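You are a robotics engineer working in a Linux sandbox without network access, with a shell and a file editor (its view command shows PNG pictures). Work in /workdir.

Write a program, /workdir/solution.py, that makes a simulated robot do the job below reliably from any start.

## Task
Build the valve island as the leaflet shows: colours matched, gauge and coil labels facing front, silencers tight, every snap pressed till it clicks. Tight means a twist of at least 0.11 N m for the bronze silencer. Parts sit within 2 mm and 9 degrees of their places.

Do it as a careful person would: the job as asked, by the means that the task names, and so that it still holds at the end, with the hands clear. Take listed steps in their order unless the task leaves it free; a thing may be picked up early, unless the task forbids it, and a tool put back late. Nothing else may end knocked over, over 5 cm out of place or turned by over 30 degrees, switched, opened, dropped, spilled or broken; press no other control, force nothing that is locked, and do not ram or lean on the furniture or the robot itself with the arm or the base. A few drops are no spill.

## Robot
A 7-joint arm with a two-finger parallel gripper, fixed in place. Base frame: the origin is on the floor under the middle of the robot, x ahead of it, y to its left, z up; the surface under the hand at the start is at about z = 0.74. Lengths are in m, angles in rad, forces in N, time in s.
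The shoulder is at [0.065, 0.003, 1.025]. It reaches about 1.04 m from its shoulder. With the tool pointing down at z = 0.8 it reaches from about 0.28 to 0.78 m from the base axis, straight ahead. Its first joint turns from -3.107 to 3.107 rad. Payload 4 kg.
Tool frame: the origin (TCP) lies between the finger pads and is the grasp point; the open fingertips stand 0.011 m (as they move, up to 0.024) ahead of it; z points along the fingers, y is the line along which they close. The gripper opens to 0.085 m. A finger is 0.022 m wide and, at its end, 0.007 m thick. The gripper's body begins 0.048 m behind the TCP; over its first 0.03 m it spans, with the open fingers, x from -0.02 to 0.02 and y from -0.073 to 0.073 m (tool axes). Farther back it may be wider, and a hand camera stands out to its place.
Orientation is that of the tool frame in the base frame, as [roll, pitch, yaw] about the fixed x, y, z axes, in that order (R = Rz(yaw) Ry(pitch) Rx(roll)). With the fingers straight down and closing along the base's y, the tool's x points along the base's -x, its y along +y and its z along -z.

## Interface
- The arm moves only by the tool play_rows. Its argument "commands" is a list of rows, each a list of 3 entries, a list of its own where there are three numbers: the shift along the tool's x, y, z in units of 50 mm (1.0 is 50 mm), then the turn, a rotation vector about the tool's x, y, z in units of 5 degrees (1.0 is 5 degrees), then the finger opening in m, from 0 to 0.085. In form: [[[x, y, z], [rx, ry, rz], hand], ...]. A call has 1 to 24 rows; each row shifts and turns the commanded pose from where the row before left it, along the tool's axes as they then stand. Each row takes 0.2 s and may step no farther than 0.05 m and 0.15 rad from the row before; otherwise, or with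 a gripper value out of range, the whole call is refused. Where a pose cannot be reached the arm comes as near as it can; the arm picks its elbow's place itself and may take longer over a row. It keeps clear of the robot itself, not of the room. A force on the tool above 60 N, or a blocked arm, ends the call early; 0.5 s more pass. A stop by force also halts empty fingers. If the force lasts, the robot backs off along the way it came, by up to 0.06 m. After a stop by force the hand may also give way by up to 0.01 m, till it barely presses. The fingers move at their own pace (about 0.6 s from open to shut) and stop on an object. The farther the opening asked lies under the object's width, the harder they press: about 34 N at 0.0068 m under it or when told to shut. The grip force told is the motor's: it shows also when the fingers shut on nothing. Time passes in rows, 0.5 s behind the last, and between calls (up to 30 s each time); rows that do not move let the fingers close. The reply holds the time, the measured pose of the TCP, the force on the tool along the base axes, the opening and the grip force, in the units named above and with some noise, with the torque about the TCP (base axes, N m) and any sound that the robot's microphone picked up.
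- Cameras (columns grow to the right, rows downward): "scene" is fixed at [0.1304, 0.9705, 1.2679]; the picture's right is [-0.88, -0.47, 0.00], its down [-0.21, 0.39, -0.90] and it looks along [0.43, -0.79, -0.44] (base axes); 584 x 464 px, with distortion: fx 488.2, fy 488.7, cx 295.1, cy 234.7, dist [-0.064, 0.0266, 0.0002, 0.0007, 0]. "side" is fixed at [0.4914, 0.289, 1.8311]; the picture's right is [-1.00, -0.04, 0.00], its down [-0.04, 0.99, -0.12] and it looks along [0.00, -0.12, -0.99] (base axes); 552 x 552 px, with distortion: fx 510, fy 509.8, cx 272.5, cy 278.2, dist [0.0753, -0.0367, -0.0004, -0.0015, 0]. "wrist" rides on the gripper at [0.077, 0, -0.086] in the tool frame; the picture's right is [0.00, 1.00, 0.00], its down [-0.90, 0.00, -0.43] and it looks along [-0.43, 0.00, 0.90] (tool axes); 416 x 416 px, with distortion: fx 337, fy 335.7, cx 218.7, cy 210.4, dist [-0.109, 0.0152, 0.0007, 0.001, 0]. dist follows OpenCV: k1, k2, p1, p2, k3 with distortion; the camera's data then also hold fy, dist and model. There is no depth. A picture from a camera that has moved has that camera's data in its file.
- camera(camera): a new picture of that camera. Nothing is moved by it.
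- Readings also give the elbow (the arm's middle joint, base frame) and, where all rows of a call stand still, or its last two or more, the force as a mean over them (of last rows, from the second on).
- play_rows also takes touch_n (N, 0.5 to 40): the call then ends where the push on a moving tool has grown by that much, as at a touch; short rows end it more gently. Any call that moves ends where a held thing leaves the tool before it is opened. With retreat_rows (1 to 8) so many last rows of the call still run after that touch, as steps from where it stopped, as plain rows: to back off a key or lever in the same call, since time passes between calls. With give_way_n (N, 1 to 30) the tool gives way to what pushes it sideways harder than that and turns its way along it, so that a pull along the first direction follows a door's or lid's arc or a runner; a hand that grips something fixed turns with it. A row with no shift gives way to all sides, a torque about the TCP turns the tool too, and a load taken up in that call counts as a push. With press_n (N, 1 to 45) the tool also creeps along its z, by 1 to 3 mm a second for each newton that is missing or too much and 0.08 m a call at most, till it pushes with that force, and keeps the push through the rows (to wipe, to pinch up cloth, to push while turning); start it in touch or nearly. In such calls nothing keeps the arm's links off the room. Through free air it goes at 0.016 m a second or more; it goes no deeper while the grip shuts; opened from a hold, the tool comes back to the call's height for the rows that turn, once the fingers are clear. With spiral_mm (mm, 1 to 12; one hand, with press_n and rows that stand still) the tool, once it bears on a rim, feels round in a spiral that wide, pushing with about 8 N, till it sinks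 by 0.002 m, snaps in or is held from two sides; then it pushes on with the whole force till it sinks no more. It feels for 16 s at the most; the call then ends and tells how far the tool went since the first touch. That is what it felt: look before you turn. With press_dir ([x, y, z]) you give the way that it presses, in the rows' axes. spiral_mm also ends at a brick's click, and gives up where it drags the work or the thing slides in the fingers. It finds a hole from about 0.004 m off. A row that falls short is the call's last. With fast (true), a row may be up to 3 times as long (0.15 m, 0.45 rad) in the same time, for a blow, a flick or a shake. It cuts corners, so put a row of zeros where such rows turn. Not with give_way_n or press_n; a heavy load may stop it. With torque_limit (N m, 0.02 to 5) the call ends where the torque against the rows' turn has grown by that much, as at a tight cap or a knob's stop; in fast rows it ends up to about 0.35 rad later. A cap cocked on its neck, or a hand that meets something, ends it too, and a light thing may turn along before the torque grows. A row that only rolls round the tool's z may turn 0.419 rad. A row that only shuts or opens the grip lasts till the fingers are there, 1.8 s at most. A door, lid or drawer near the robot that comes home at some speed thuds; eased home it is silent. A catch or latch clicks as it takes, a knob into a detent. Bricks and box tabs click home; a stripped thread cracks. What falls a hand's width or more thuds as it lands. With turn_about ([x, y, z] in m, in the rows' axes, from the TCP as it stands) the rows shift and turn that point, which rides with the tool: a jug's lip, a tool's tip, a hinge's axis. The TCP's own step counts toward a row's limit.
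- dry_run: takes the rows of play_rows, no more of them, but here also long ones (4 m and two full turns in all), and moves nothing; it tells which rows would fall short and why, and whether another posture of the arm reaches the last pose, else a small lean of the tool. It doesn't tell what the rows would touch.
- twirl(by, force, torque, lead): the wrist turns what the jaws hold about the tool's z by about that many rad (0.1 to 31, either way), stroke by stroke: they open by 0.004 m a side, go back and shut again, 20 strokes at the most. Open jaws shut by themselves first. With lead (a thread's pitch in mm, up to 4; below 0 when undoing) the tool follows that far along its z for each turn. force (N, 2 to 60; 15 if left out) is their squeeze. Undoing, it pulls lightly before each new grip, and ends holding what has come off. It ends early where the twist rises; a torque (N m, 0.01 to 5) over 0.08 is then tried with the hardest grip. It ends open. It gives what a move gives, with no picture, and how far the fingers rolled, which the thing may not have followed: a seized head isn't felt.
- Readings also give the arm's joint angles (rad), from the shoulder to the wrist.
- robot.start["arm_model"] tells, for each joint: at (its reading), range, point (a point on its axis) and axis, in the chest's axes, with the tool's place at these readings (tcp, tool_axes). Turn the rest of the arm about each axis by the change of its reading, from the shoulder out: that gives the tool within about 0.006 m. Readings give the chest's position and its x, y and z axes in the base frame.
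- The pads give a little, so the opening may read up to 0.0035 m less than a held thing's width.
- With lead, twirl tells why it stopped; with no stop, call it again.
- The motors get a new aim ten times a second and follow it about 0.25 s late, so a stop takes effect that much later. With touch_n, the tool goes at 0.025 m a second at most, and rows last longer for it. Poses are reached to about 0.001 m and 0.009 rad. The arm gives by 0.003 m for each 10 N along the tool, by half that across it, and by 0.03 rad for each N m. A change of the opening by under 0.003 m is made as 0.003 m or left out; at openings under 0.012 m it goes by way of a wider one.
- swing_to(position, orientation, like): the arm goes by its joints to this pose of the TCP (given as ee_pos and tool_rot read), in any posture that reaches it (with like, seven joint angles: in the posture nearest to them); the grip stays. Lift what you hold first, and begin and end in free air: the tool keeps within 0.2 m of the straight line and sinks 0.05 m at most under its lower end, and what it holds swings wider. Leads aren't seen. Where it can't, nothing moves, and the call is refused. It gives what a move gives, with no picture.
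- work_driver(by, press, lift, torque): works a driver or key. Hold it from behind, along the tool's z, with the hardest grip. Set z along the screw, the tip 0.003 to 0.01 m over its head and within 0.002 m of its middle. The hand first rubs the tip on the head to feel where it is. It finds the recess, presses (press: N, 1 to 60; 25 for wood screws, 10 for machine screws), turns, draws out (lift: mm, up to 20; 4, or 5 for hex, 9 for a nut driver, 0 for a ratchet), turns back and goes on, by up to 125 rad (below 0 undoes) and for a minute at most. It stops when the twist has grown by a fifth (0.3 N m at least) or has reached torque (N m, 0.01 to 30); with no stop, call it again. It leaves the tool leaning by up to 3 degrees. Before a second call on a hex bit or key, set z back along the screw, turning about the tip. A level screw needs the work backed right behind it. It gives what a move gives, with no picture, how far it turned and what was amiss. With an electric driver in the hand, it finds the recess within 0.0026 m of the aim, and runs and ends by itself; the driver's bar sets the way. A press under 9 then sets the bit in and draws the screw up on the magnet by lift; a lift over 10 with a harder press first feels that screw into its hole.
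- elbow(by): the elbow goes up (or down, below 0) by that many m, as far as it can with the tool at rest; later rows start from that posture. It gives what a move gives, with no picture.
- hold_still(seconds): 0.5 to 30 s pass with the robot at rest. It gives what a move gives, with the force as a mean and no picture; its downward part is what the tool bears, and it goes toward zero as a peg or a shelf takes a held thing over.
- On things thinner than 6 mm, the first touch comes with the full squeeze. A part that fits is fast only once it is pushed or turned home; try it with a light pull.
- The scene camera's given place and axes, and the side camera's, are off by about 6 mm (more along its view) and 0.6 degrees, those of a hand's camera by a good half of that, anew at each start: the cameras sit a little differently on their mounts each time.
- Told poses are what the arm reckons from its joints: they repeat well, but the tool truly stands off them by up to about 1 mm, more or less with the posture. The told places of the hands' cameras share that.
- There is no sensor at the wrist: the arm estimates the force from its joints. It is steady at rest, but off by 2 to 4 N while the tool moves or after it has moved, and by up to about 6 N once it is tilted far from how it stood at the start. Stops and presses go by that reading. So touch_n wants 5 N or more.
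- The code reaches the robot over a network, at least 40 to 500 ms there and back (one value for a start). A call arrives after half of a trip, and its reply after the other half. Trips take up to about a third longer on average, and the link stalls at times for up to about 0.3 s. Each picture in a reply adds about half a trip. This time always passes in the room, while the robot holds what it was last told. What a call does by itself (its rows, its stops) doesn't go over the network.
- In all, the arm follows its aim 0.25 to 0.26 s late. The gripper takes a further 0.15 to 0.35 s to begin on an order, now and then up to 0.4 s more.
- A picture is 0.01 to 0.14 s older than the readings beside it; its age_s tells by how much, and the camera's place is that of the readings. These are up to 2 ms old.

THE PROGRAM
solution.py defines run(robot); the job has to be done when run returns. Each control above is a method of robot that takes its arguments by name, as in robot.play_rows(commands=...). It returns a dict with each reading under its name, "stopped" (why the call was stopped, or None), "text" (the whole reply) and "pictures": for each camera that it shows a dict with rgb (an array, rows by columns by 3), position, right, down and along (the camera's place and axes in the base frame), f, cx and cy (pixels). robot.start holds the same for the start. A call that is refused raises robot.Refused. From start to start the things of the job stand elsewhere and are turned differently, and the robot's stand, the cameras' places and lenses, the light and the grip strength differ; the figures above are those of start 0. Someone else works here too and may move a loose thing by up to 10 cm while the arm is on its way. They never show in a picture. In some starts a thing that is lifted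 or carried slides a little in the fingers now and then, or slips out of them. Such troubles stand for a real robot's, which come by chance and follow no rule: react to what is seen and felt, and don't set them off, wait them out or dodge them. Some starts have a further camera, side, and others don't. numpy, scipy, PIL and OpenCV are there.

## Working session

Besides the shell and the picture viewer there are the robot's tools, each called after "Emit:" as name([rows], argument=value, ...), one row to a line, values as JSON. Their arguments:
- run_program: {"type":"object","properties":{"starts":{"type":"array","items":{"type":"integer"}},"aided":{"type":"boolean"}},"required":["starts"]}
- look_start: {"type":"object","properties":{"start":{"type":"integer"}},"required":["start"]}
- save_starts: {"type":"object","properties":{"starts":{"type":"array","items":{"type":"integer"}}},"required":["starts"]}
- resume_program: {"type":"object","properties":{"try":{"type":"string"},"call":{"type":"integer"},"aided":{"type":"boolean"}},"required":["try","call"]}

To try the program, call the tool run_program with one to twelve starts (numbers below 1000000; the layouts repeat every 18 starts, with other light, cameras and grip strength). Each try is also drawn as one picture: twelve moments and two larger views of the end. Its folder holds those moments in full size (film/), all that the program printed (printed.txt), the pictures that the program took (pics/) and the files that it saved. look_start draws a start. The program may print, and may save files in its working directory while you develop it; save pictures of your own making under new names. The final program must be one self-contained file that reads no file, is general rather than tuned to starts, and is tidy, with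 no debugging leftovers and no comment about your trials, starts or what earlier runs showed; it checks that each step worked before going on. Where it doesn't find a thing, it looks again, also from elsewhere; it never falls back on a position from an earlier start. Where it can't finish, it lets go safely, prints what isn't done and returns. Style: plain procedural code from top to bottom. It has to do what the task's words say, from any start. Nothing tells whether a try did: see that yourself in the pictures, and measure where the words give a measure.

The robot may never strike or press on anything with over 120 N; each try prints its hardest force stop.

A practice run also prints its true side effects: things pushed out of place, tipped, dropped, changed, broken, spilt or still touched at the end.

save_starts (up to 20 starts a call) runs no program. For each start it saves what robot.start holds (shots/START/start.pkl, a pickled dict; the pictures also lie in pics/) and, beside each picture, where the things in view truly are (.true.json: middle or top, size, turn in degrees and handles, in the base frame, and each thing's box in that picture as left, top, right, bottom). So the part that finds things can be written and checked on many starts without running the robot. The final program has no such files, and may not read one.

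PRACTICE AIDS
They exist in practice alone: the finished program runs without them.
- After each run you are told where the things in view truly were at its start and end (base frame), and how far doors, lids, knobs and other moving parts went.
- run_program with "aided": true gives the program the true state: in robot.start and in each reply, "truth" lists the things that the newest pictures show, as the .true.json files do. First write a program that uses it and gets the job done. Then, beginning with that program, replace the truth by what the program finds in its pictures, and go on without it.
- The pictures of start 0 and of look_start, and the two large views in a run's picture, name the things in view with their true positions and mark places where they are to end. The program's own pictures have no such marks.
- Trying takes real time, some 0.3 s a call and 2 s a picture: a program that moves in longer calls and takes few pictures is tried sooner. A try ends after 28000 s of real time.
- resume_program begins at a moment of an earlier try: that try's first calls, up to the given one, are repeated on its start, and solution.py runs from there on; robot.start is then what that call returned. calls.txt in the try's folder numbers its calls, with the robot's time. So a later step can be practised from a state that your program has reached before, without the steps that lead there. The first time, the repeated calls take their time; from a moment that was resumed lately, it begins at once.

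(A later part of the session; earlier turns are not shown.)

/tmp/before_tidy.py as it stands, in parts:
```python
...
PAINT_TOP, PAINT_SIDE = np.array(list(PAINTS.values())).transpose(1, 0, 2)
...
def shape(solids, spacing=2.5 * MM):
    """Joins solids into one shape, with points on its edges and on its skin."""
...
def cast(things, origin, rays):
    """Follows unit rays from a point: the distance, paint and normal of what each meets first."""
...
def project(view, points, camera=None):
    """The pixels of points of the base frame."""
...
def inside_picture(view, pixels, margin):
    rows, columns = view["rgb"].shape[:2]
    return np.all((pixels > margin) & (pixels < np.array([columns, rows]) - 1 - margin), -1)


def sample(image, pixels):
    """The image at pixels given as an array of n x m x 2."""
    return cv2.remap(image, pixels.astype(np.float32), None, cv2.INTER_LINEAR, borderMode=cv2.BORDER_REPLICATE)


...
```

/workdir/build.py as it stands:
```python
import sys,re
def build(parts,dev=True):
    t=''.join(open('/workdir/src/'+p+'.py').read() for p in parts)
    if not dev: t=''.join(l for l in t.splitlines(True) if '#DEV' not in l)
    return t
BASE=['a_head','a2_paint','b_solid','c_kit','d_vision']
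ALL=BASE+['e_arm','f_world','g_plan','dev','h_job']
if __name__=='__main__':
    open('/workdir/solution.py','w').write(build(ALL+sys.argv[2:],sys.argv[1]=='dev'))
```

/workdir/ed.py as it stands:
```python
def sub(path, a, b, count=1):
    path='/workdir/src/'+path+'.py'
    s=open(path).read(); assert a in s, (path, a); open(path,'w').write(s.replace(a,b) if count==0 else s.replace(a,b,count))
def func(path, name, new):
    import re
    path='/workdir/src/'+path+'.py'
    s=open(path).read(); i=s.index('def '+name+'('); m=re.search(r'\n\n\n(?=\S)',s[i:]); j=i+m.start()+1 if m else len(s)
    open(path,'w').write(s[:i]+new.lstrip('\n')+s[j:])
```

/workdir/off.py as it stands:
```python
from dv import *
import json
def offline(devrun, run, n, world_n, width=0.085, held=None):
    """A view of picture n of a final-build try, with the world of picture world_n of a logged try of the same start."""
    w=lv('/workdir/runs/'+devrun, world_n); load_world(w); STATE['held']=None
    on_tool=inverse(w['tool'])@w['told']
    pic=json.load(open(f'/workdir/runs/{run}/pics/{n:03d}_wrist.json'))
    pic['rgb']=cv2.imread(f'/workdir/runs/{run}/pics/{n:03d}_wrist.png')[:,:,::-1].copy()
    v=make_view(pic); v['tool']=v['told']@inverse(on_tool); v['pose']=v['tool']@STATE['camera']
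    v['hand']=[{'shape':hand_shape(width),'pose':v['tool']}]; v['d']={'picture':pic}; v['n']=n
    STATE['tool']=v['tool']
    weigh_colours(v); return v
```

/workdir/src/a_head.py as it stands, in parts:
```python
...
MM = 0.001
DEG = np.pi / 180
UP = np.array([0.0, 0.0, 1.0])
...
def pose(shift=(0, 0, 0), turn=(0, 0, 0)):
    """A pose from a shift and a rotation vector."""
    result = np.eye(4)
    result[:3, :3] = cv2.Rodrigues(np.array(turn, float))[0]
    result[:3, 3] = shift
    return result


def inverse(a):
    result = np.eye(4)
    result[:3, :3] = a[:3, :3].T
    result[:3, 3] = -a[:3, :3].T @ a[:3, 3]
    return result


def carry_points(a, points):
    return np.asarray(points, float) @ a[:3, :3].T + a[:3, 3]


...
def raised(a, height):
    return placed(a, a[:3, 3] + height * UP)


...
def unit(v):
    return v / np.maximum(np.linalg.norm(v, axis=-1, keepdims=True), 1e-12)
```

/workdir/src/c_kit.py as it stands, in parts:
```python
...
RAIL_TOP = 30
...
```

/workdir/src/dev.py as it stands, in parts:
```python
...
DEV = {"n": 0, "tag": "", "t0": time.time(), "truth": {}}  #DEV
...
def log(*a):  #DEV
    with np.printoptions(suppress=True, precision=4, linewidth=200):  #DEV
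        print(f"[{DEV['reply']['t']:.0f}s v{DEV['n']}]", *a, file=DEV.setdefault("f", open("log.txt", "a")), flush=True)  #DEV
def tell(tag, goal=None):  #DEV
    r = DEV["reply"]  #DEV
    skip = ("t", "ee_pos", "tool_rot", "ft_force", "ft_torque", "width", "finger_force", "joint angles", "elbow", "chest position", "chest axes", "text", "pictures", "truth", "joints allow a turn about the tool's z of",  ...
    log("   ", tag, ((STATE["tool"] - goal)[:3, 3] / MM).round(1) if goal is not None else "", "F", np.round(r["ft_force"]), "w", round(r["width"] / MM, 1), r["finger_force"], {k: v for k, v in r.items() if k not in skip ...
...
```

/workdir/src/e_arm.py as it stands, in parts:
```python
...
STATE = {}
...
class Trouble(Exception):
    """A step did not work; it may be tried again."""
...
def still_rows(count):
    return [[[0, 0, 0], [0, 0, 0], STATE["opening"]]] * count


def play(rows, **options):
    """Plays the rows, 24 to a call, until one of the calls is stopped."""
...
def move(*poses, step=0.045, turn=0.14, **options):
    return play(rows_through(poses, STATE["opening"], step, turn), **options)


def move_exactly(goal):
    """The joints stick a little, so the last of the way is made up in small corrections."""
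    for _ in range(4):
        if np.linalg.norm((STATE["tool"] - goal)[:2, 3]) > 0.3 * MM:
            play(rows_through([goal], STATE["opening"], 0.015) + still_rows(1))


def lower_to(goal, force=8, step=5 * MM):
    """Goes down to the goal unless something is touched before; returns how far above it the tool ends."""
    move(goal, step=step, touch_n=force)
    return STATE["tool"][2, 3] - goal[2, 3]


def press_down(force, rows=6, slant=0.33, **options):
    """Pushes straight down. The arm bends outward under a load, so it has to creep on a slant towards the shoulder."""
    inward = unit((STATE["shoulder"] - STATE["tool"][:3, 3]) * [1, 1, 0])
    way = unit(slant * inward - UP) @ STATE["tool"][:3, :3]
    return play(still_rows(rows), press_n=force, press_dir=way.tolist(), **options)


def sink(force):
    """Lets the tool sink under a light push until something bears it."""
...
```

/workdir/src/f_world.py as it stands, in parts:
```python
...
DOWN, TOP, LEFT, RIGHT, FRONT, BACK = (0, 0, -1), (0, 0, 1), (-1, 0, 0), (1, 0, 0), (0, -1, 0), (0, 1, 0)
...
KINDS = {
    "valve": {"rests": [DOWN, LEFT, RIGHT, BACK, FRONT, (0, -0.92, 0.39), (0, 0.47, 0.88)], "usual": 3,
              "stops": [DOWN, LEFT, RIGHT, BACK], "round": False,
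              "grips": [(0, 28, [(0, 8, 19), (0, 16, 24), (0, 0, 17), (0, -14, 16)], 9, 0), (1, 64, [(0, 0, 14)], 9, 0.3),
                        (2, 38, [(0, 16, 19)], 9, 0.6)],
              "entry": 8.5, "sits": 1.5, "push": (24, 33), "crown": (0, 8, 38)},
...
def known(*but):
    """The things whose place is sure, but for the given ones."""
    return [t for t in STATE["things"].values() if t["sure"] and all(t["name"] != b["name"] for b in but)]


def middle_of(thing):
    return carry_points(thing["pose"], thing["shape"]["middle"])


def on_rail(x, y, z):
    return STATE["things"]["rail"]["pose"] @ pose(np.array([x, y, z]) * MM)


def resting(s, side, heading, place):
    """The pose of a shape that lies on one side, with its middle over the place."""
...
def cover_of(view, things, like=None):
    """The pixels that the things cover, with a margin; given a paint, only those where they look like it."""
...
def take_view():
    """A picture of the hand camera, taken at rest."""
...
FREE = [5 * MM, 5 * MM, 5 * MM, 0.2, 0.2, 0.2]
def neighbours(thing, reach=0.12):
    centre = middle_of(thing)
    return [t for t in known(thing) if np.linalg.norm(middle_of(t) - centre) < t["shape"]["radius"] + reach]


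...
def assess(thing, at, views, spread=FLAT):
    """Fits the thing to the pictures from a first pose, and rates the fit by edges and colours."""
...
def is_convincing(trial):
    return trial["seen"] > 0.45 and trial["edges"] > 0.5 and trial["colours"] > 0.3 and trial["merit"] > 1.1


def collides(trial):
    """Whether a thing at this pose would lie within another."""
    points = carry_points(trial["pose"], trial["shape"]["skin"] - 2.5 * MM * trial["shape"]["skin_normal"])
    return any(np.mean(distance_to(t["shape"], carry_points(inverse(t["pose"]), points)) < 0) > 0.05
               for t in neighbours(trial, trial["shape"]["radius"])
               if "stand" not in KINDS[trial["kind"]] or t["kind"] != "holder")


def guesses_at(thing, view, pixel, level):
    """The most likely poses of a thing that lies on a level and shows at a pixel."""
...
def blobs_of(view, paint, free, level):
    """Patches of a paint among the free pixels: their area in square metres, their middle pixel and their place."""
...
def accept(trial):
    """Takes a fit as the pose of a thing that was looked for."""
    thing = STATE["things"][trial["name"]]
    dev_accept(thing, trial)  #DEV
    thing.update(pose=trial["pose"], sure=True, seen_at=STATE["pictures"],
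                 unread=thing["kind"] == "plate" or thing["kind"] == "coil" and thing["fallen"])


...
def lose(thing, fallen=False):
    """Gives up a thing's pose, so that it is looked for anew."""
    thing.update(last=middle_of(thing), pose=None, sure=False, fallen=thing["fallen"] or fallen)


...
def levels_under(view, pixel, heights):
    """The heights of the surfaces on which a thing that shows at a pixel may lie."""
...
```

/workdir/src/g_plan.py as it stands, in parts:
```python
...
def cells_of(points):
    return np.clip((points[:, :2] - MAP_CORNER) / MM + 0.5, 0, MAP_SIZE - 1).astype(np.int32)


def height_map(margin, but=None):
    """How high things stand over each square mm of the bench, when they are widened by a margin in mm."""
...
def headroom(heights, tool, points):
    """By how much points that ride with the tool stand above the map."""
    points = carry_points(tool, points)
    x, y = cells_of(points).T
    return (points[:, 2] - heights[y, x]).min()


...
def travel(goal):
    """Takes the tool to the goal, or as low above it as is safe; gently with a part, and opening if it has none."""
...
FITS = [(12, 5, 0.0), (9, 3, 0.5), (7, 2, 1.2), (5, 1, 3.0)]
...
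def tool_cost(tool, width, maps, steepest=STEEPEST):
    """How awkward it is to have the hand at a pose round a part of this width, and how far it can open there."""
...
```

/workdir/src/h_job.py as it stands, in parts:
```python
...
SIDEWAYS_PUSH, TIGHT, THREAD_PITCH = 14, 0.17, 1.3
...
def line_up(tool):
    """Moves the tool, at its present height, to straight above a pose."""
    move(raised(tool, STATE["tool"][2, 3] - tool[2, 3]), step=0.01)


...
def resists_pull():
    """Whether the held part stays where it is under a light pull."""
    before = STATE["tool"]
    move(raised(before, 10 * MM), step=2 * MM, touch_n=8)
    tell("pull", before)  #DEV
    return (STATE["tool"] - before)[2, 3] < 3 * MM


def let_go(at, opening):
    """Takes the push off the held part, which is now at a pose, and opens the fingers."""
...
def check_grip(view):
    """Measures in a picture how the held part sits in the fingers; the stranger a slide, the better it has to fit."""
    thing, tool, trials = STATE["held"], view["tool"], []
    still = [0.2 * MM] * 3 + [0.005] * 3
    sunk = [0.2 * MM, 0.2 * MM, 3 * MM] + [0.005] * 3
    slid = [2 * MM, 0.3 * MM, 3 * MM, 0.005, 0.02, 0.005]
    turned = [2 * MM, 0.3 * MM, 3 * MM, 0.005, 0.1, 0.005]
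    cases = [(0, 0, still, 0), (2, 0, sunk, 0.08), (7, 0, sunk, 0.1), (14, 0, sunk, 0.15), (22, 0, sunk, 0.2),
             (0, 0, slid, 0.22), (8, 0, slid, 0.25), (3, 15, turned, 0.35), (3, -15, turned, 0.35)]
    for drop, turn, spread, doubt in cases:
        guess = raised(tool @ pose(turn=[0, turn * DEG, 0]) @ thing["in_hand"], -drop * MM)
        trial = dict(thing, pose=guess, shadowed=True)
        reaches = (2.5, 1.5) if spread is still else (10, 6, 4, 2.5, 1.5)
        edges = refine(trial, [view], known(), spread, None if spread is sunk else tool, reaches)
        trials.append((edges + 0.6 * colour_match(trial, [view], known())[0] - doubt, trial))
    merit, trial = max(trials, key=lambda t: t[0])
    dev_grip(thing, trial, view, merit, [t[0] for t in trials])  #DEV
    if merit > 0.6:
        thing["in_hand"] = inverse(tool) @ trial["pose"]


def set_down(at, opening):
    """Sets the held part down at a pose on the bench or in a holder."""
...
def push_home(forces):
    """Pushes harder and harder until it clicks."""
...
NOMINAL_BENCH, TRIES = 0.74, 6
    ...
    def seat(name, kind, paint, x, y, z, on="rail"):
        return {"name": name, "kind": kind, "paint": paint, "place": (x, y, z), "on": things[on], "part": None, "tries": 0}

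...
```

```bash
cd /workdir && python - <<'E'
from ed import *
func('f_world','find_fallen','''
def sheet(half_width, half_depth):
    """Level points round the origin, one for each square mm."""
    x, y = np.meshgrid(np.arange(-half_width, half_width + 1), np.arange(-half_depth, half_depth + 1))
    return np.stack([x, y, 0 * x], -1) * MM


def outlines(image):
    return np.tanh((cv2.GaussianBlur(image, (0, 0), 0.8) - cv2.GaussianBlur(image, (0, 0), 2.5)) / 0.08)


def guesses_on_rail(thing, views, heights):
    """The likeliest poses of a part that lies on the rail, by its outline in the pictures redrawn as if from above."""
    s, drawing, guesses = thing["shape"], 0, []
    places = carry_points(on_rail(0, 0, RAIL_TOP + 9), sheet(205, 75))
    x, y = cells_of(places.reshape(-1, 3)).T
    bare = heights[y, x].reshape(places.shape[:2]) < places[..., 2]
    for view in views:
        pixels = project(view, places)
        drawing += outlines(sample(view["colour"], pixels)) * (bare & inside_picture(view, pixels, 3))[..., None]
    for heading in np.arange(24) * 15 * DEG:
        lying = resting(s, FRONT, heading, np.zeros(3))
        paint = cast([{"shape": s, "pose": lying}], 10 * UP, unit(sheet(27, 27).reshape(-1, 3) - 10 * UP))[1]
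        pattern = outlines(PAINT_TOP[paint].reshape(55, 55, 3).astype(np.float32))
        _, score, _, (x, y) = cv2.minMaxLoc(cv2.matchTemplate(drawing, pattern, cv2.TM_CCORR))
        guesses.append((score, on_rail(x - 205 + 27, y - 75 + 27, RAIL_TOP) @ lying))
    return [a for _, a in sorted(guesses, key=lambda g: -g[0])[:4]]


def fallen_guesses(thing, views):
    """Yields groups of poses in which a fallen part may lie: one for each unexplained patch of its colour."""
    paint, heights, blobs = "blue" if thing["paint"] == "white" else thing["paint"], height_map(1, thing), []
    for view in views:
        view["free"] = view["area"] & ~cover_of(view, view["hand"]) & ~cover_of(view, known(), paint)
        blobs += [(view, *blob) for blob in blobs_of(view, paint, view["free"], STATE["bench"] + 15 * MM)]
    for view, _, pixel, _ in sorted(blobs, key=lambda b: -b[1])[:6]:
        yield [a for level in levels_under(view, pixel, heights) for a in guesses_at(thing, view, pixel, level)]
    if thing["paint"] == "white":
        yield guesses_on_rail(thing, views, heights)


def find_fallen(thing, views):
    """Looks for a part in any pose, also on top of other things."""
    thing["fallen"], trials = True, []
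    for guesses in fallen_guesses(thing, views):
        rough = [assess(thing, guess, views, FREE) for guess in guesses]
        trials += [assess(thing, t["pose"], views, FREE) for t in rough if t["merit"] > 0.4]
        trials = [t for t in trials if is_convincing(t) and not collides(t)]
        if any(t["merit"] > 1.5 for t in trials):
            break
    if trials:
        accept(max(trials, key=lambda t: t["merit"]))
''')
E
grep -n "def assess" -A14 src/f_world.py
cat > t_662d.py <<'E'
from off import *
import time, dv
dv.dev_accept=lambda thing,t: print('  found',thing['name'],(carry_points(inverse(on_rail(0,0,0)),middle_of(t))/MM).round(1),t['pose'][2,:3].round(2),round(t['edges'],2),round(t['colours'],2),t['seen'])
views={n:offline('024_start662607','023_start662607',n,79) for n in (628,631,638,641,644,649,652,655,658,661,664,726,729,732)}
th=STATE['things']['fitting']
for grp in [(638,641,644),(726,729,732),(649,652,655,658,661,664),(628,631)]:
    th.update(pose=None,sure=False,fallen=True)
    vs=[views[n] for n in grp]; t0=time.time()
    g=guesses_on_rail(th,vs,height_map(1,th)); print(grp,[tuple((carry_points(inverse(on_rail(0,0,0))@a,th['shape']['middle'])[:2]/MM).round().astype(int).tolist()) for a in g])
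    print('   ',[(round(float(t['edges']),2),round(float(t['colours']),2),bool(collides(t))) for t in [assess(th,assess(th,a,vs,FREE)['pose'],vs,FREE) for a in g]])
    find_fallen(th,vs); print('  time',round(time.time()-t0,1))
    if th['sure']: keep=th['pose']
for n,v in views.items():
    t=assess(th,keep,[v]); print(n,round(t['edges'],2),round(t['colours'],2),round(t['seen'],2),is_convincing(t),end=' | ')
E
python t_662d.py
```

```text
227:def assess(thing, at, views, spread=FLAT):
228-    """Fits the thing to the pictures from a first pose, and rates the fit by edges and colours."""
229-    trial = dict(thing, pose=at)
230-    others = neighbours(trial)
231-    views = [v for v in views if in_sight(trial, v)]
232-    if len(views) > 3:
233-        views = clearest_first(views, trial, others)[:3]
234-    trial["edges"] = refine(trial, views, others, spread, reaches=(5, 3, 1.5) if spread is FLAT else (10, 6, 3, 1.5))
235-    trial["colours"], trial["seen"] = colour_match(trial, views, others)
236-    trial["merit"] = trial["edges"] + trial["colours"]
237-    return trial
238-
239-
240-def is_convincing(trial):
241-    return trial["seen"] > 0.45 and trial["edges"] > 0.5 and trial["colours"] > 0.3 and trial["merit"] > 1.1
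(638, 641, 644) [(125, -26), (108, 39), (149, -34), (99, 39)]
    [(0.49, 0.65, False), (0.37, 0.69, True), (0.24, 0.44, True), (0.2, 0.41, True)]
  time 2.8
(726, 729, 732) [(125, -26), (99, 39), (112, 39), (149, -34)]
    [(0.48, 0.58, False), (0.22, 0.37, True), (0.21, -0.44, False), (0.25, 0.42, True)]
  time 1.5
(649, 652, 655, 658, 661, 664) [(-153, -36), (-150, -36), (-112, 41), (126, -26)]
    [(0.44, 0.44, True), (0.33, 0.59, True), (0.23, 0.04, False), (0.57, 0.34, True)]
  time 1.5
(628, 631) [(125, -26), (105, 38), (158, -33), (115, -35)]
    [(0.53, 0.56, False), (0.03, 0.23, True), (0.2, -0.25, True), (0.25, -0.04, False)]
  time 1.2Traceback (most recent call last):
  File "/workdir/t_662d.py", line 14, in <module>
    t=assess(th,keep,[v]); print(n,round(t['edges'],2),round(t['colours'],2),round(t['seen'],2),is_convincing(t),end=' | ')
                ^^^^
NameError: name 'keep' is not defined
```

```bash
cd /workdir && python - <<'E'
from ed import *
sub('f_world','''    """Fits the thing to the pictures from a first pose, and rates the fit by edges and colours."""
    trial = dict(thing, pose=at)
    others = neighbours(trial)
''','''    """Fits the thing to the pictures from a first pose, and rates the fit by edges and colours.

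    A white part that has fallen among other things is brighter than they are, as it throws its shadow on them."""
    trial = dict(thing, pose=at)
    others = [dict(t, shadowed=thing["fallen"] and thing["paint"] == "white") for t in neighbours(trial)]
''')
E
python t_662d.py
```

```text
(638, 641, 644) [(125, -26), (108, 39), (149, -34), (99, 39)]
    [(0.59, 0.64, False), (0.26, 0.62, True), (0.25, 0.4, True), (0.17, 0.37, True)]
  found fitting [124.9 -25.1  37.4] [0.05 1.   0.06] 0.59 0.64 1.0
  time 2.8
(726, 729, 732) [(125, -26), (99, 39), (112, 39), (149, -34)]
    [(0.51, 0.56, False), (0.17, 0.3, True), (0.24, -0.08, True), (0.23, 0.4, True)]
  time 1.6
(649, 652, 655, 658, 661, 664) [(-153, -36), (-150, -36), (-112, 41), (126, -26)]
    [(0.25, 0.38, True), (0.26, 0.17, True), (0.34, 0.07, False), (0.49, 0.69, False)]
  time 1.6
(628, 631) [(125, -26), (105, 38), (158, -33), (115, -35)]
    [(0.57, 0.63, False), (0.26, 0.54, True), (0.24, -0.21, True), (0.45, 0.05, False)]
  found fitting [124.5 -26.1  36.2] [0.2  0.96 0.19] 0.57 0.63 1.0
  time 1.3
628 0.62 0.64 0.97 True | 631 0.78 0.62 1.0 True | 638 0.69 0.54 0.98 True | 641 0.44 0.62 0.86 False | 644 0.72 0.64 1.0 True | 649 0.0 0.0 0.0 False | 652 0.4 0.53 0.99 False | 655 0.0 0.0 0.0 False | 658 0.0 0.0 0.0 False | 661 0.44 0.63 0.96 False | 664 0.0 0.0 0.0 False | 726 0.62 0.43 0.98 False | 729 0.42 0.52 0.85 False | 732 0.68 0.56 1.0 True | 
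```

```bash
cd /workdir && cat src/x_res.py | cut -c1-220; sed -n '/^def check_grip/,/^def best_from_above/p' src/h_job.py | sed -n '14,100p'
```

```text
def resume(robot, run, n):
    d = pickle.load(open(f"/workdir/runs/{run}/v{n:03d}.pkl", "rb"))
    STATE.update(robot=robot, opening=FULL_OPENING, camera=d["camera"], things=list_things(), held=None, clicks=0,pops=0,pictures=n, bench=d["bench"])
    take_reading(robot.start)
    measure_arm(pickle.load(open("/workdir/shots/0/start.pkl", "rb")))
    for k, (p, s, f, fa) in d["world"].items(): STATE["things"][k].update(pose=p, sure=s, fixed=f, fallen=fa)
    if d["held"]:
        t = STATE["held"] = STATE["things"][d["held"][0]]; t["in_hand"] = d["held"][1]
        t["width"] = min((g[1] * MM for g in KINDS[t["kind"]]["grips"]), key=lambda w: abs(w - d["width"])); STATE["opening"] = t["width"] - 10 * MM
    DEV["n"] = n
    steps = leaflet_steps()
    for s in sum(steps, []):
        for t in known():
            if t["fixed"] and t["kind"] == s["kind"] and np.linalg.norm((t["pose"] - on_rail(*s["place"]))[:3, 3]) < 0.01: s["part"] = t
    return steps


        edges = refine(trial, [view], known(), spread, None if spread is sunk else tool, reaches)
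        trials.append((edges + 0.6 * colour_match(trial, [view], known())[0] - doubt, trial))
    merit, trial = max(trials, key=lambda t: t[0])
    dev_grip(thing, trial, view, merit, [t[0] for t in trials])  #DEV
    if merit > 0.6:
        thing["in_hand"] = inverse(tool) @ trial["pose"]


def set_down(at, opening):
    """Sets the held part down at a pose on the bench or in a holder."""
    thing = STATE["held"]
    travel(at @ inverse(thing["in_hand"]))
    view = take_view()
    check_grip(view)
    tool = at @ inverse(thing["in_hand"])
    line_up(tool)
    lower_to(raised(tool, 8 * MM))
    lower_to(raised(tool, -3 * MM), 6, 2 * MM)
    sink(5)
    tell("set down", tool)  #DEV
    let_go(at, opening)


def aim_at(seat, at, view):
    """The seat's pose as the camera sees it from here, which takes out the small errors of the arm."""
    support = dict(seat["on"])
    held = dict(STATE["held"], pose=view["tool"] @ STATE["held"]["in_hand"])
    edges = refine(support, [view], known(support) + [held], [1 * MM] * 2 + [1e-5] * 4, reaches=(4, 2.5, 1.5))
    shift = (support["pose"] - seat["on"]["pose"])[:3, 3]
    log("  aim", round(edges, 2), shift / MM)  #DEV
    return pose(shift) @ at if edges > 0.5 else at


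def feed_in(kind, tool):
    """Lowers the held part into its seat, feeling round for it where it meets a rim; returns whether it has entered."""
    before = raised(tool, (kind["entry"] + 4) * MM)
    if lower_to(before) < 2 * MM:
        move_exactly(before)
        tell("before", tool)  #DEV
        lower_to(raised(tool, -3 * MM), 6, 3 * MM)
    tell("touch", tool)  #DEV
    sink(7)
    tell("bears", tool)  #DEV
    limit = max((kind["entry"] + kind["sits"]) / 2, kind["entry"] - 4) * MM
    if (STATE["tool"] - tool)[2, 3] > limit:
        if "sank" in str(press_down(10, slant=0, spiral_mm=5)["stopped"]):
            limit = kind["entry"] * MM
        tell("spiral", tool)  #DEV
    return -4 * MM < (STATE["tool"] - tool)[2, 3] < limit


def push_home(forces):
    """Pushes harder and harder until it clicks."""
    clicks = STATE["clicks"]
    for force in forces:
        if STATE["clicks"] == clicks:
            press_down(force)
            tell(f"press {force}")  #DEV


def put_in(seat, plan):
    """Feeds the held part into its seat and pushes it; returns whether it clicked."""
    thing, clicks = STATE["held"], STATE["clicks"]
    kind = KINDS[thing["kind"]]
    for _ in range(3):
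        travel(plan["to"] @ inverse(thing["in_hand"]))
        view = take_view()
        check_grip(view)
        tool = aim_at(seat, plan["to"], view) @ inverse(thing["in_hand"])
        line_up(tool)
        if feed_in(kind, tool) or STATE["clicks"] > clicks:
            if STATE["clicks"] == clicks and plan["home"]:
                push_home(kind["push"] if tool[2, 2] < -np.cos(33 * DEG) else np.minimum(kind["push"][:1], SIDEWAYS_PUSH))
            let_go(plan["to"], plan["release"])
            return STATE["clicks"] > clicks
        press_down(2, 3)
        if resists_pull():
            let_go(plan["to"], plan["release"])
            return False
    raise Trouble("it did not go into its seat")


def best_from_above(thing, point, width, leans=(0, 15)):
```

```bash
cd /workdir && python - <<'E'
from ed import *
sub('h_job','''    """Measures in a picture how the held part sits in the fingers; the stranger a slide, the better it has to fit."""''',
'''    """Measures in a picture how the held part sits in the fingers; returns whether it was found there.

    The stranger a slide, the better it has to fit."""''')
sub('h_job','''        thing["in_hand"] = inverse(tool) @ trial["pose"]

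''','''        thing["in_hand"] = inverse(tool) @ trial["pose"]
    return merit > 0.6

''')
func('h_job','feed_in','''
def feed_in(thing, at):
    """Lowers the held part into its seat; returns whether it has entered.

    Where it meets a rim it feels round. That can turn it in the fingers, so a picture then tells how it stands."""
    kind, tool = KINDS[thing["kind"]], at @ inverse(thing["in_hand"])
    before = raised(tool, (kind["entry"] + 4) * MM)
    line_up(tool)
    if lower_to(before) < 2 * MM:
        move_exactly(before)
        tell("before", tool)  #DEV
        lower_to(raised(tool, -3 * MM), 6, 3 * MM)
    tell("touch", tool)  #DEV
    sink(7)
    tell("bears", tool)  #DEV
    limit = max((kind["entry"] + kind["sits"]) / 2, kind["entry"] - 4) * MM
    if (STATE["tool"] - tool)[2, 3] > limit:
        if "sank" in str(press_down(10, slant=0, spiral_mm=5)["stopped"]):
            limit = kind["entry"] * MM
        tell("spiral", tool)  #DEV
        if not check_grip(take_view()):
            return False
    part = STATE["tool"] @ thing["in_hand"]
    log("  fed", ((part - at)[:3, 3] / MM).round(1), "tilt", round(np.arccos(min(1, part[2, 2])) / DEG, 1), "limit", limit / MM)  #DEV
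    return -4 * MM < (part - at)[2, 3] < limit and part[2, 2] > np.cos(10 * DEG)
''')
func('h_job','put_in','''
def put_in(seat, plan):
    """Feeds the held part into its seat and pushes it; returns whether it clicked.

    A part that is not seen in the fingers where it should be is put back to be taken anew, except in the last tries."""
    thing, clicks = STATE["held"], STATE["clicks"]
    forces = KINDS[thing["kind"]]["push"] if plan["home"] else ()
    for _ in range(3):
        travel(plan["to"] @ inverse(thing["in_hand"]))
        view = take_view()
        if not check_grip(view) and seat["tries"] < TRIES - 1:
            thing["misses"].append(plan["from"] @ plan["grasp"])
            set_down(*thing["taken"])
            lose(thing, fallen=True)
            raise Trouble("it had shifted in the fingers")
        if feed_in(thing, aim_at(seat, plan["to"], view)) or STATE["clicks"] > clicks:
            if STATE["clicks"] == clicks:
                push_home(forces if view["tool"][2, 2] < -np.cos(33 * DEG) else np.minimum(forces[:1], SIDEWAYS_PUSH))
            let_go(plan["to"], plan["release"])
            return STATE["clicks"] > clicks
        press_down(2, 3)
        if resists_pull():
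            let_go(plan["to"], plan["release"])
            return False
    raise Trouble("it did not go into its seat")
''')
E
cat > src/x_miss.py <<'E'


_aim_at, _take_hold = aim_at, take_hold
def rng():
    if "rng" not in DEV:
        DEV["rng"] = np.random.default_rng(int(STATE["robot"].start["pictures"]["wrist"]["rgb"].sum())); DEV["missed"] = set()
    return DEV["rng"]
def aim_at(seat, at, view):
    r, at = rng(), _aim_at(seat, at, view)
    if seat["name"] not in DEV["missed"] and (r.random() < 0.5 or seat["kind"] in ("fitting", "gauge")):
        a = r.uniform(0, 6.3); d = r.uniform(2.0, 3.5) * MM * np.array([np.cos(a), np.sin(a), 0])
        log("MISS", seat["name"], d / MM); at = pose(d) @ at
    DEV["missed"].add(seat["name"])
    return at
def take_hold(thing, plan):
    _take_hold(thing, plan)
    r = rng()
    if thing["kind"] == "fitting" and "dropped" not in DEV and abs(plan["from"][2, 2]) < 0.2:
        maps = [height_map(m, thing) for _, m, _ in FITS]
        for _ in range(300):
            to = on_rail(r.uniform(122, 150), r.uniform(-25, 25), RAIL_TOP + 3)[:3, 3]
            foot = np.array([*carry_points(plan["from"], thing["shape"]["middle"])[:2], STATE["bench"]])
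            at = pose(to, [0, 0, r.uniform(0, 6.3)]) @ pose(-foot) @ plan["from"]
            if np.isfinite(tool_cost(at @ plan["grasp"], plan["width"], maps)[0]) and headroom(maps[0], at, thing["shape"]["corners"]) > 0: break
        else: return
        DEV["dropped"] = True
        travel(at @ plan["grasp"]); line_up(at @ plan["grasp"]); lower_to(at @ plan["grasp"])
        log("DROP", thing["name"], carry_points(inverse(on_rail(0, 0, 0)) @ at, thing["shape"]["middle"]) / MM)
        o = STATE["opening"]; STATE["opening"] = 0.03; play(still_rows(3)); move(raised(STATE["tool"], 0.03), step=0.01); STATE["opening"] = o; play(still_rows(4))
E
python build.py dev x_miss && python -c "import solution"
```

```text
(no output)
```

Emit:
run_program(starts=[662607,20012,20015,20000,20004], aided=false)

```text
start 662607: the program ran to its end; ended at 1142 s after 571 calls; force stops 0; side effects: none; picture: runs/025_start662607/film.png
truly, at the start (base frame, m): black solenoid coil middle [0.417, 0.407, 0.754], turned -114.0 degrees; black solenoid coil middle [0.488, 0.326, 0.754], turned -96.0 degrees; black solenoid coil middle [0.541, -0.088, 0.754], turned -88.0 degrees; black solenoid coil middle [0.483, -0.15, 0.754], turned -76.0 degrees; red clamp valve middle [0.59, 0.438, 0.769], turned -84.0 degrees; red coil cap middle [0.748, 0.209, 0.747], turned -34.0 degrees; yellow clamp valve middle [0.588, 0.386, 0.769], turned -80.0 degrees; yellow coil cap middle [0.35, 0.32, 0.747], turned 32.0 degrees; green clamp valve middle [0.617, -0.085, 0.769], turned -101.0 degrees; green coil cap middle [0.662, 0.286, 0.747], turned 120.0 degrees; blue clamp valve middle [0.592, -0.197, 0.769], turned -107.0 degrees; blue coil cap middle [0.46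, 0.146, 0.747], turned -71.0 degrees; black blanking plate middle [0.338, -0.01, 0.748], turned -162.0 degrees; bronze silencer middle [0.715, 0.38, 0.78], turned -90.0 degrees; bronze silencer middle [0.715, 0.32, 0.78], turned -90.0 degrees; pressure gauge middle [0.715, -0.08, 0.781], turned -90.0 degrees
truly, at the end (base frame, m): black solenoid coil middle [0.566, 0.196, 0.808], turned -90.0 degrees; black solenoid coil middle [0.566, 0.243, 0.808], turned -90.0 degrees; black solenoid coil middle [0.566, 0.15, 0.808], turned -90.0 degrees; black solenoid coil middle [0.566, 0.058, 0.808], turned -90.0 degrees; red clamp valve middle [0.585, 0.242, 0.8], turned -90.0 degrees; red coil cap middle [0.571, 0.242, 0.829], turned -22.0 degrees; yellow clamp valve middle [0.585, 0.196, 0.8], turned -90.0 degrees; yellow coil cap middle [0.571, 0.196, 0.829], turned 3.0 degrees; green clamp valve middle [0.585, 0.15, 0.8], turned -90.0 degrees; green coil cap middle [0.571, 0.15, 0.829], turned 104.0 degrees; blue clamp valve middle [0.585, 0.058, 0.8], turned -90.0 degrees; blue coil cap middle [0.571, 0.058, 0.829], turned -84.0 degrees; black blanking plate middle [0.585, 0.104, 0.779], turned -90.0 degrees; bronze silencer middle [0.563, 0.296, 0.787], turned -68.0 degrees; bronze silencer middle [0.609, 0.296, 0.787], turned -87.0 degrees; pressure gauge middle [0.607, 0.004, 0.787], turned -90.0 degrees
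Push-in fitting: it slipped out of the fingers.
The valve island is built.

start 20012: the program ran to its end; ended at 1129 s after 587 calls; force stops 0; side effects: none; picture: runs/025_start20012/film.png
truly, at the start (base frame, m): black solenoid coil middle [0.478, 0.148, 0.754], turned -54.0 degrees; black solenoid coil middle [0.601, 0.213, 0.754], turned -108.0 degrees; black solenoid coil middle [0.521, -0.294, 0.754], turned -90.0 degrees; black solenoid coil middle [0.535, -0.376, 0.754], turned -114.0 degrees; red clamp valve middle [0.792, 0.255, 0.769], turned -123.0 degrees; red coil cap middle [0.756, -0.029, 0.747], turned 60.0 degrees; yellow clamp valve middle [0.678, 0.166, 0.769], turned -130.0 degrees; yellow coil cap middle [0.537, 0.29, 0.747], turned -174.0 degrees; green clamp valve middle [0.66, -0.278, 0.769], turned -82.0 degrees; green coil cap middle [0.371, -0.25, 0.747], turned -78.0 degrees; blue clamp valve middle [0.708, -0.395, 0.754], turned 5.0 degrees; blue coil cap middle [0.483, -0.019, 0.747], turned -142.0 degrees; black blanking plate middle [0.546, -0.112, 0.748], turned -119.0 degrees; bronze silencer middle [0.765, 0.18, 0.78], turned -90.0 degrees; bronze silencer middle [0.765, 0.12, 0.78], turned -90.0 degrees; pressure gauge middle [0.765, -0.28, 0.781], turned -90.0 degrees
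truly, at the end (base frame, m): black solenoid coil middle [0.616, -0.004, 0.808], turned -90.0 degrees; black solenoid coil middle [0.616, 0.042, 0.808], turned -90.0 degrees; black solenoid coil middle [0.616, -0.05, 0.808], turned -90.0 degrees; black solenoid coil middle [0.616, -0.142, 0.808], turned -90.0 degrees; red clamp valve middle [0.635, 0.042, 0.8], turned -90.0 degrees; red coil cap middle [0.621, 0.042, 0.829], turned 60.0 degrees; yellow clamp valve middle [0.635, -0.004, 0.8], turned -90.0 degrees; yellow coil cap middle [0.621, -0.004, 0.829], turned 158.0 degrees; green clamp valve middle [0.635, -0.05, 0.8], turned -90.0 degrees; green coil cap middle [0.621, -0.05, 0.829], turned -33.0 degrees; blue clamp valve middle [0.635, -0.142, 0.8], turned -90.0 degrees; blue coil cap middle [0.621, -0.142, 0.829], turned -158.0 degrees; black blanking plate middle [0.635, -0.096, 0.779], turned -90.0 degrees; bronze silencer middle [0.613, 0.096, 0.787], turned -124.0 degrees; bronze silencer middle [0.659, 0.096, 0.787], turned -90.0 degrees; pressure gauge middle [0.657, -0.196, 0.787], turned -90.0 degrees
Red valve: it slipped out of the fingers.
Push-in fitting: it slipped out of the fingers.
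The valve island is built.

start 20015: the program ran to its end; ended at 1773 s after 836 calls; force stops 0; side effects: none; picture: runs/025_start20015/film.png
truly, at the start (base frame, m): black solenoid coil middle [0.439, 0.492, 0.754], turned -117.0 degrees; black solenoid coil middle [0.387, 0.381, 0.754], turned -97.0 degrees; black solenoid coil middle [0.488, -0.053, 0.754], turned -123.0 degrees; black solenoid coil middle [0.487, 0.004, 0.754], turned -165.0 degrees; red clamp valve middle [0.597, 0.536, 0.769], turned -99.0 degrees; red coil cap middle [0.673, 0.178, 0.747], turned 159.0 degrees; yellow clamp valve middle [0.631, 0.458, 0.754], turned 73.0 degrees; yellow coil cap middle [0.667, 0.276, 0.747], turned 107.0 degrees; green clamp valve middle [0.633, -0.029, 0.769], turned -90.0 degrees; green coil cap middle [0.307, 0.306, 0.747], turned 66.0 degrees; blue clamp valve middle [0.641, -0.11, 0.769], turned -120.0 degrees; blue coil cap middle [0.382, 0.208, 0.747], turned 39.0 degrees; black blanking plate middle [0.657, 0.061, 0.748], turned -167.0 degrees; bronze silencer middle [0.715, 0.43, 0.78], turned -90.0 degrees; bronze silencer middle [0.715, 0.37, 0.78], turned -90.0 degrees; pressure gauge middle [0.715, -0.03, 0.781], turned -90.0 degrees
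truly, at the end (base frame, m): black solenoid coil middle [0.566, 0.108, 0.808], turned -90.0 degrees; black solenoid coil middle [0.566, 0.292, 0.808], turned -90.0 degrees; black solenoid coil middle [0.566, 0.2, 0.808], turned -90.0 degrees; black solenoid coil middle [0.566, 0.246, 0.808], turned -90.0 degrees; red clamp valve middle [0.585, 0.292, 0.8], turned -90.0 degrees; red coil cap middle [0.571, 0.292, 0.829], turned 174.0 degrees; yellow clamp valve middle [0.585, 0.246, 0.8], turned -90.0 degrees; yellow coil cap middle [0.571, 0.246, 0.829], turned 105.0 degrees; green clamp valve middle [0.585, 0.2, 0.8], turned -90.0 degrees; green coil cap middle [0.571, 0.2, 0.829], turned 37.0 degrees; blue clamp valve middle [0.585, 0.108, 0.8], turned -90.0 degrees; blue coil cap middle [0.571, 0.108, 0.829], turned 28.0 degrees; black blanking plate middle [0.585, 0.154, 0.779], turned -90.0 degrees; bronze silencer middle [0.563, 0.346, 0.787], turned -68.0 degrees; bronze silencer middle [0.609, 0.346, 0.787], turned -89.0 degrees; pressure gauge middle [0.607, 0.054, 0.787], turned -90.0 degrees
Yellow valve: the fingers did not shut on it.
Push-in fitting: it slipped out of the fingers.
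Push-in fitting: it had shifted in the fingers.
Push-in fitting: it was not found.
Push-in fitting: it was not found.
Push-in fitting: it was not found.
Push-in fitting: it was not found.
Not done: push-in fitting.

start 20000: the program ran to its end; ended at 1219 s after 624 calls; force stops 0; side effects: none; picture: runs/025_start20000/film.png
truly, at the start (base frame, m): black solenoid coil middle [0.591, 0.394, 0.754], turned -66.0 degrees; black solenoid coil middle [0.473, 0.343, 0.754], turned -90.0 degrees; black solenoid coil middle [0.54, -0.048, 0.754], turned -101.0 degrees; black solenoid coil middle [0.455, -0.13, 0.754], turned -107.0 degrees; red clamp valve middle [0.809, 0.388, 0.769], turned -105.0 degrees; red coil cap middle [0.717, 0.207, 0.747], turned 91.0 degrees; yellow clamp valve middle [0.665, 0.34, 0.769], turned -99.0 degrees; yellow coil cap middle [0.569, 0.121, 0.747], turned -82.0 degrees; green clamp valve middle [0.645, -0.135, 0.754], turned -172.0 degrees; green coil cap middle [0.479, -0.264, 0.747], turned 91.0 degrees; blue clamp valve middle [0.759, -0.209, 0.769], turned -119.0 degrees; blue coil cap middle [0.712, -0.039, 0.747], turned 62.0 degrees; black blanking plate middle [0.652, -0.321, 0.748], turned -161.0 degrees; bronze silencer middle [0.765, 0.33, 0.78], turned -90.0 degrees; bronze silencer middle [0.765, 0.27, 0.78], turned -90.0 degrees; pressure gauge middle [0.765, -0.13, 0.781], turned -90.0 degrees
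truly, at the end (base frame, m): black solenoid coil middle [0.616, 0.192, 0.808], turned -90.0 degrees; black solenoid coil middle [0.616, 0.1, 0.808], turned -90.0 degrees; black solenoid coil middle [0.616, 0.146, 0.808], turned -90.0 degrees; black solenoid coil middle [0.616, 0.008, 0.808], turned -90.0 degrees; red clamp valve middle [0.635, 0.192, 0.8], turned -90.0 degrees; red coil cap middle [0.621, 0.192, 0.829], turned 91.0 degrees; yellow clamp valve middle [0.635, 0.146, 0.8], turned -90.0 degrees; yellow coil cap middle [0.621, 0.146, 0.829], turned -63.0 degrees; green clamp valve middle [0.635, 0.1, 0.8], turned -89.0 degrees; green coil cap middle [0.621, 0.1, 0.829], turned 135.0 degrees; blue clamp valve middle [0.635, 0.008, 0.8], turned -90.0 degrees; blue coil cap middle [0.621, 0.008, 0.829], turned 67.0 degrees; black blanking plate middle [0.635, 0.054, 0.779], turned -90.0 degrees; bronze silencer middle [0.613, 0.246, 0.787], turned -54.0 degrees; bronze silencer middle [0.659, 0.246, 0.787], turned -101.0 degrees; pressure gauge middle [0.657, -0.046, 0.787], turned -90.0 degrees
Push-in fitting: it slipped out of the fingers.
The valve island is built.

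start 20004: the program ran to its end; ended at 1234 s after 614 calls; force stops 0; side effects: none; picture: runs/025_start20004/film.png
truly, at the start (base frame, m): black solenoid coil middle [0.4, 0.46, 0.754], turned -81.0 degrees; black solenoid coil middle [0.406, 0.323, 0.754], turned -87.0 degrees; black solenoid coil middle [0.48, -0.061, 0.754], turned -65.0 degrees; black solenoid coil middle [0.53, -0.206, 0.754], turned -94.0 degrees; red clamp valve middle [0.644, 0.487, 0.754], turned -88.0 degrees; red coil cap middle [0.717, 0.228, 0.747], turned -49.0 degrees; yellow clamp valve middle [0.604, 0.391, 0.769], turned -75.0 degrees; yellow coil cap middle [0.487, 0.26, 0.747], turned -123.0 degrees; green clamp valve middle [0.636, -0.084, 0.754], turned 142.0 degrees; green coil cap middle [0.72, -0.187, 0.747], turned 165.0 degrees; blue clamp valve middle [0.631, -0.16, 0.769], turned -102.0 degrees; blue coil cap middle [0.418, 0.051, 0.747], turned 101.0 degrees; black blanking plate middle [0.698, 0.07, 0.748], turned -87.0 degrees; bronze silencer middle [0.715, 0.38, 0.78], turned -90.0 degrees; bronze silencer middle [0.715, 0.32, 0.78], turned -90.0 degrees; pressure gauge middle [0.715, -0.08, 0.781], turned -90.0 degrees
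truly, at the end (base frame, m): black solenoid coil middle [0.566, 0.149, 0.808], turned -90.0 degrees; black solenoid coil middle [0.566, 0.242, 0.808], turned -90.0 degrees; black solenoid coil middle [0.566, 0.196, 0.808], turned -90.0 degrees; black solenoid coil middle [0.566, 0.058, 0.808], turned -90.0 degrees; red clamp valve middle [0.585, 0.242, 0.8], turned -90.0 degrees; red coil cap middle [0.571, 0.242, 0.829], turned -36.0 degrees; yellow clamp valve middle [0.585, 0.196, 0.8], turned -90.0 degrees; yellow coil cap middle [0.571, 0.196, 0.829], turned -138.0 degrees; green clamp valve middle [0.585, 0.15, 0.8], turned -89.0 degrees; green coil cap middle [0.571, 0.15, 0.829], turned -163.0 degrees; blue clamp valve middle [0.585, 0.058, 0.8], turned -90.0 degrees; blue coil cap middle [0.571, 0.058, 0.829], turned 88.0 degrees; black blanking plate middle [0.585, 0.104, 0.779], turned -90.0 degrees; bronze silencer middle [0.563, 0.296, 0.787], turned -55.0 degrees; bronze silencer middle [0.609, 0.296, 0.787], turned -83.0 degrees; pressure gauge middle [0.607, 0.004, 0.787], turned -90.0 degrees
Push-in fitting: it slipped out of the fingers.
The valve island is built.
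```

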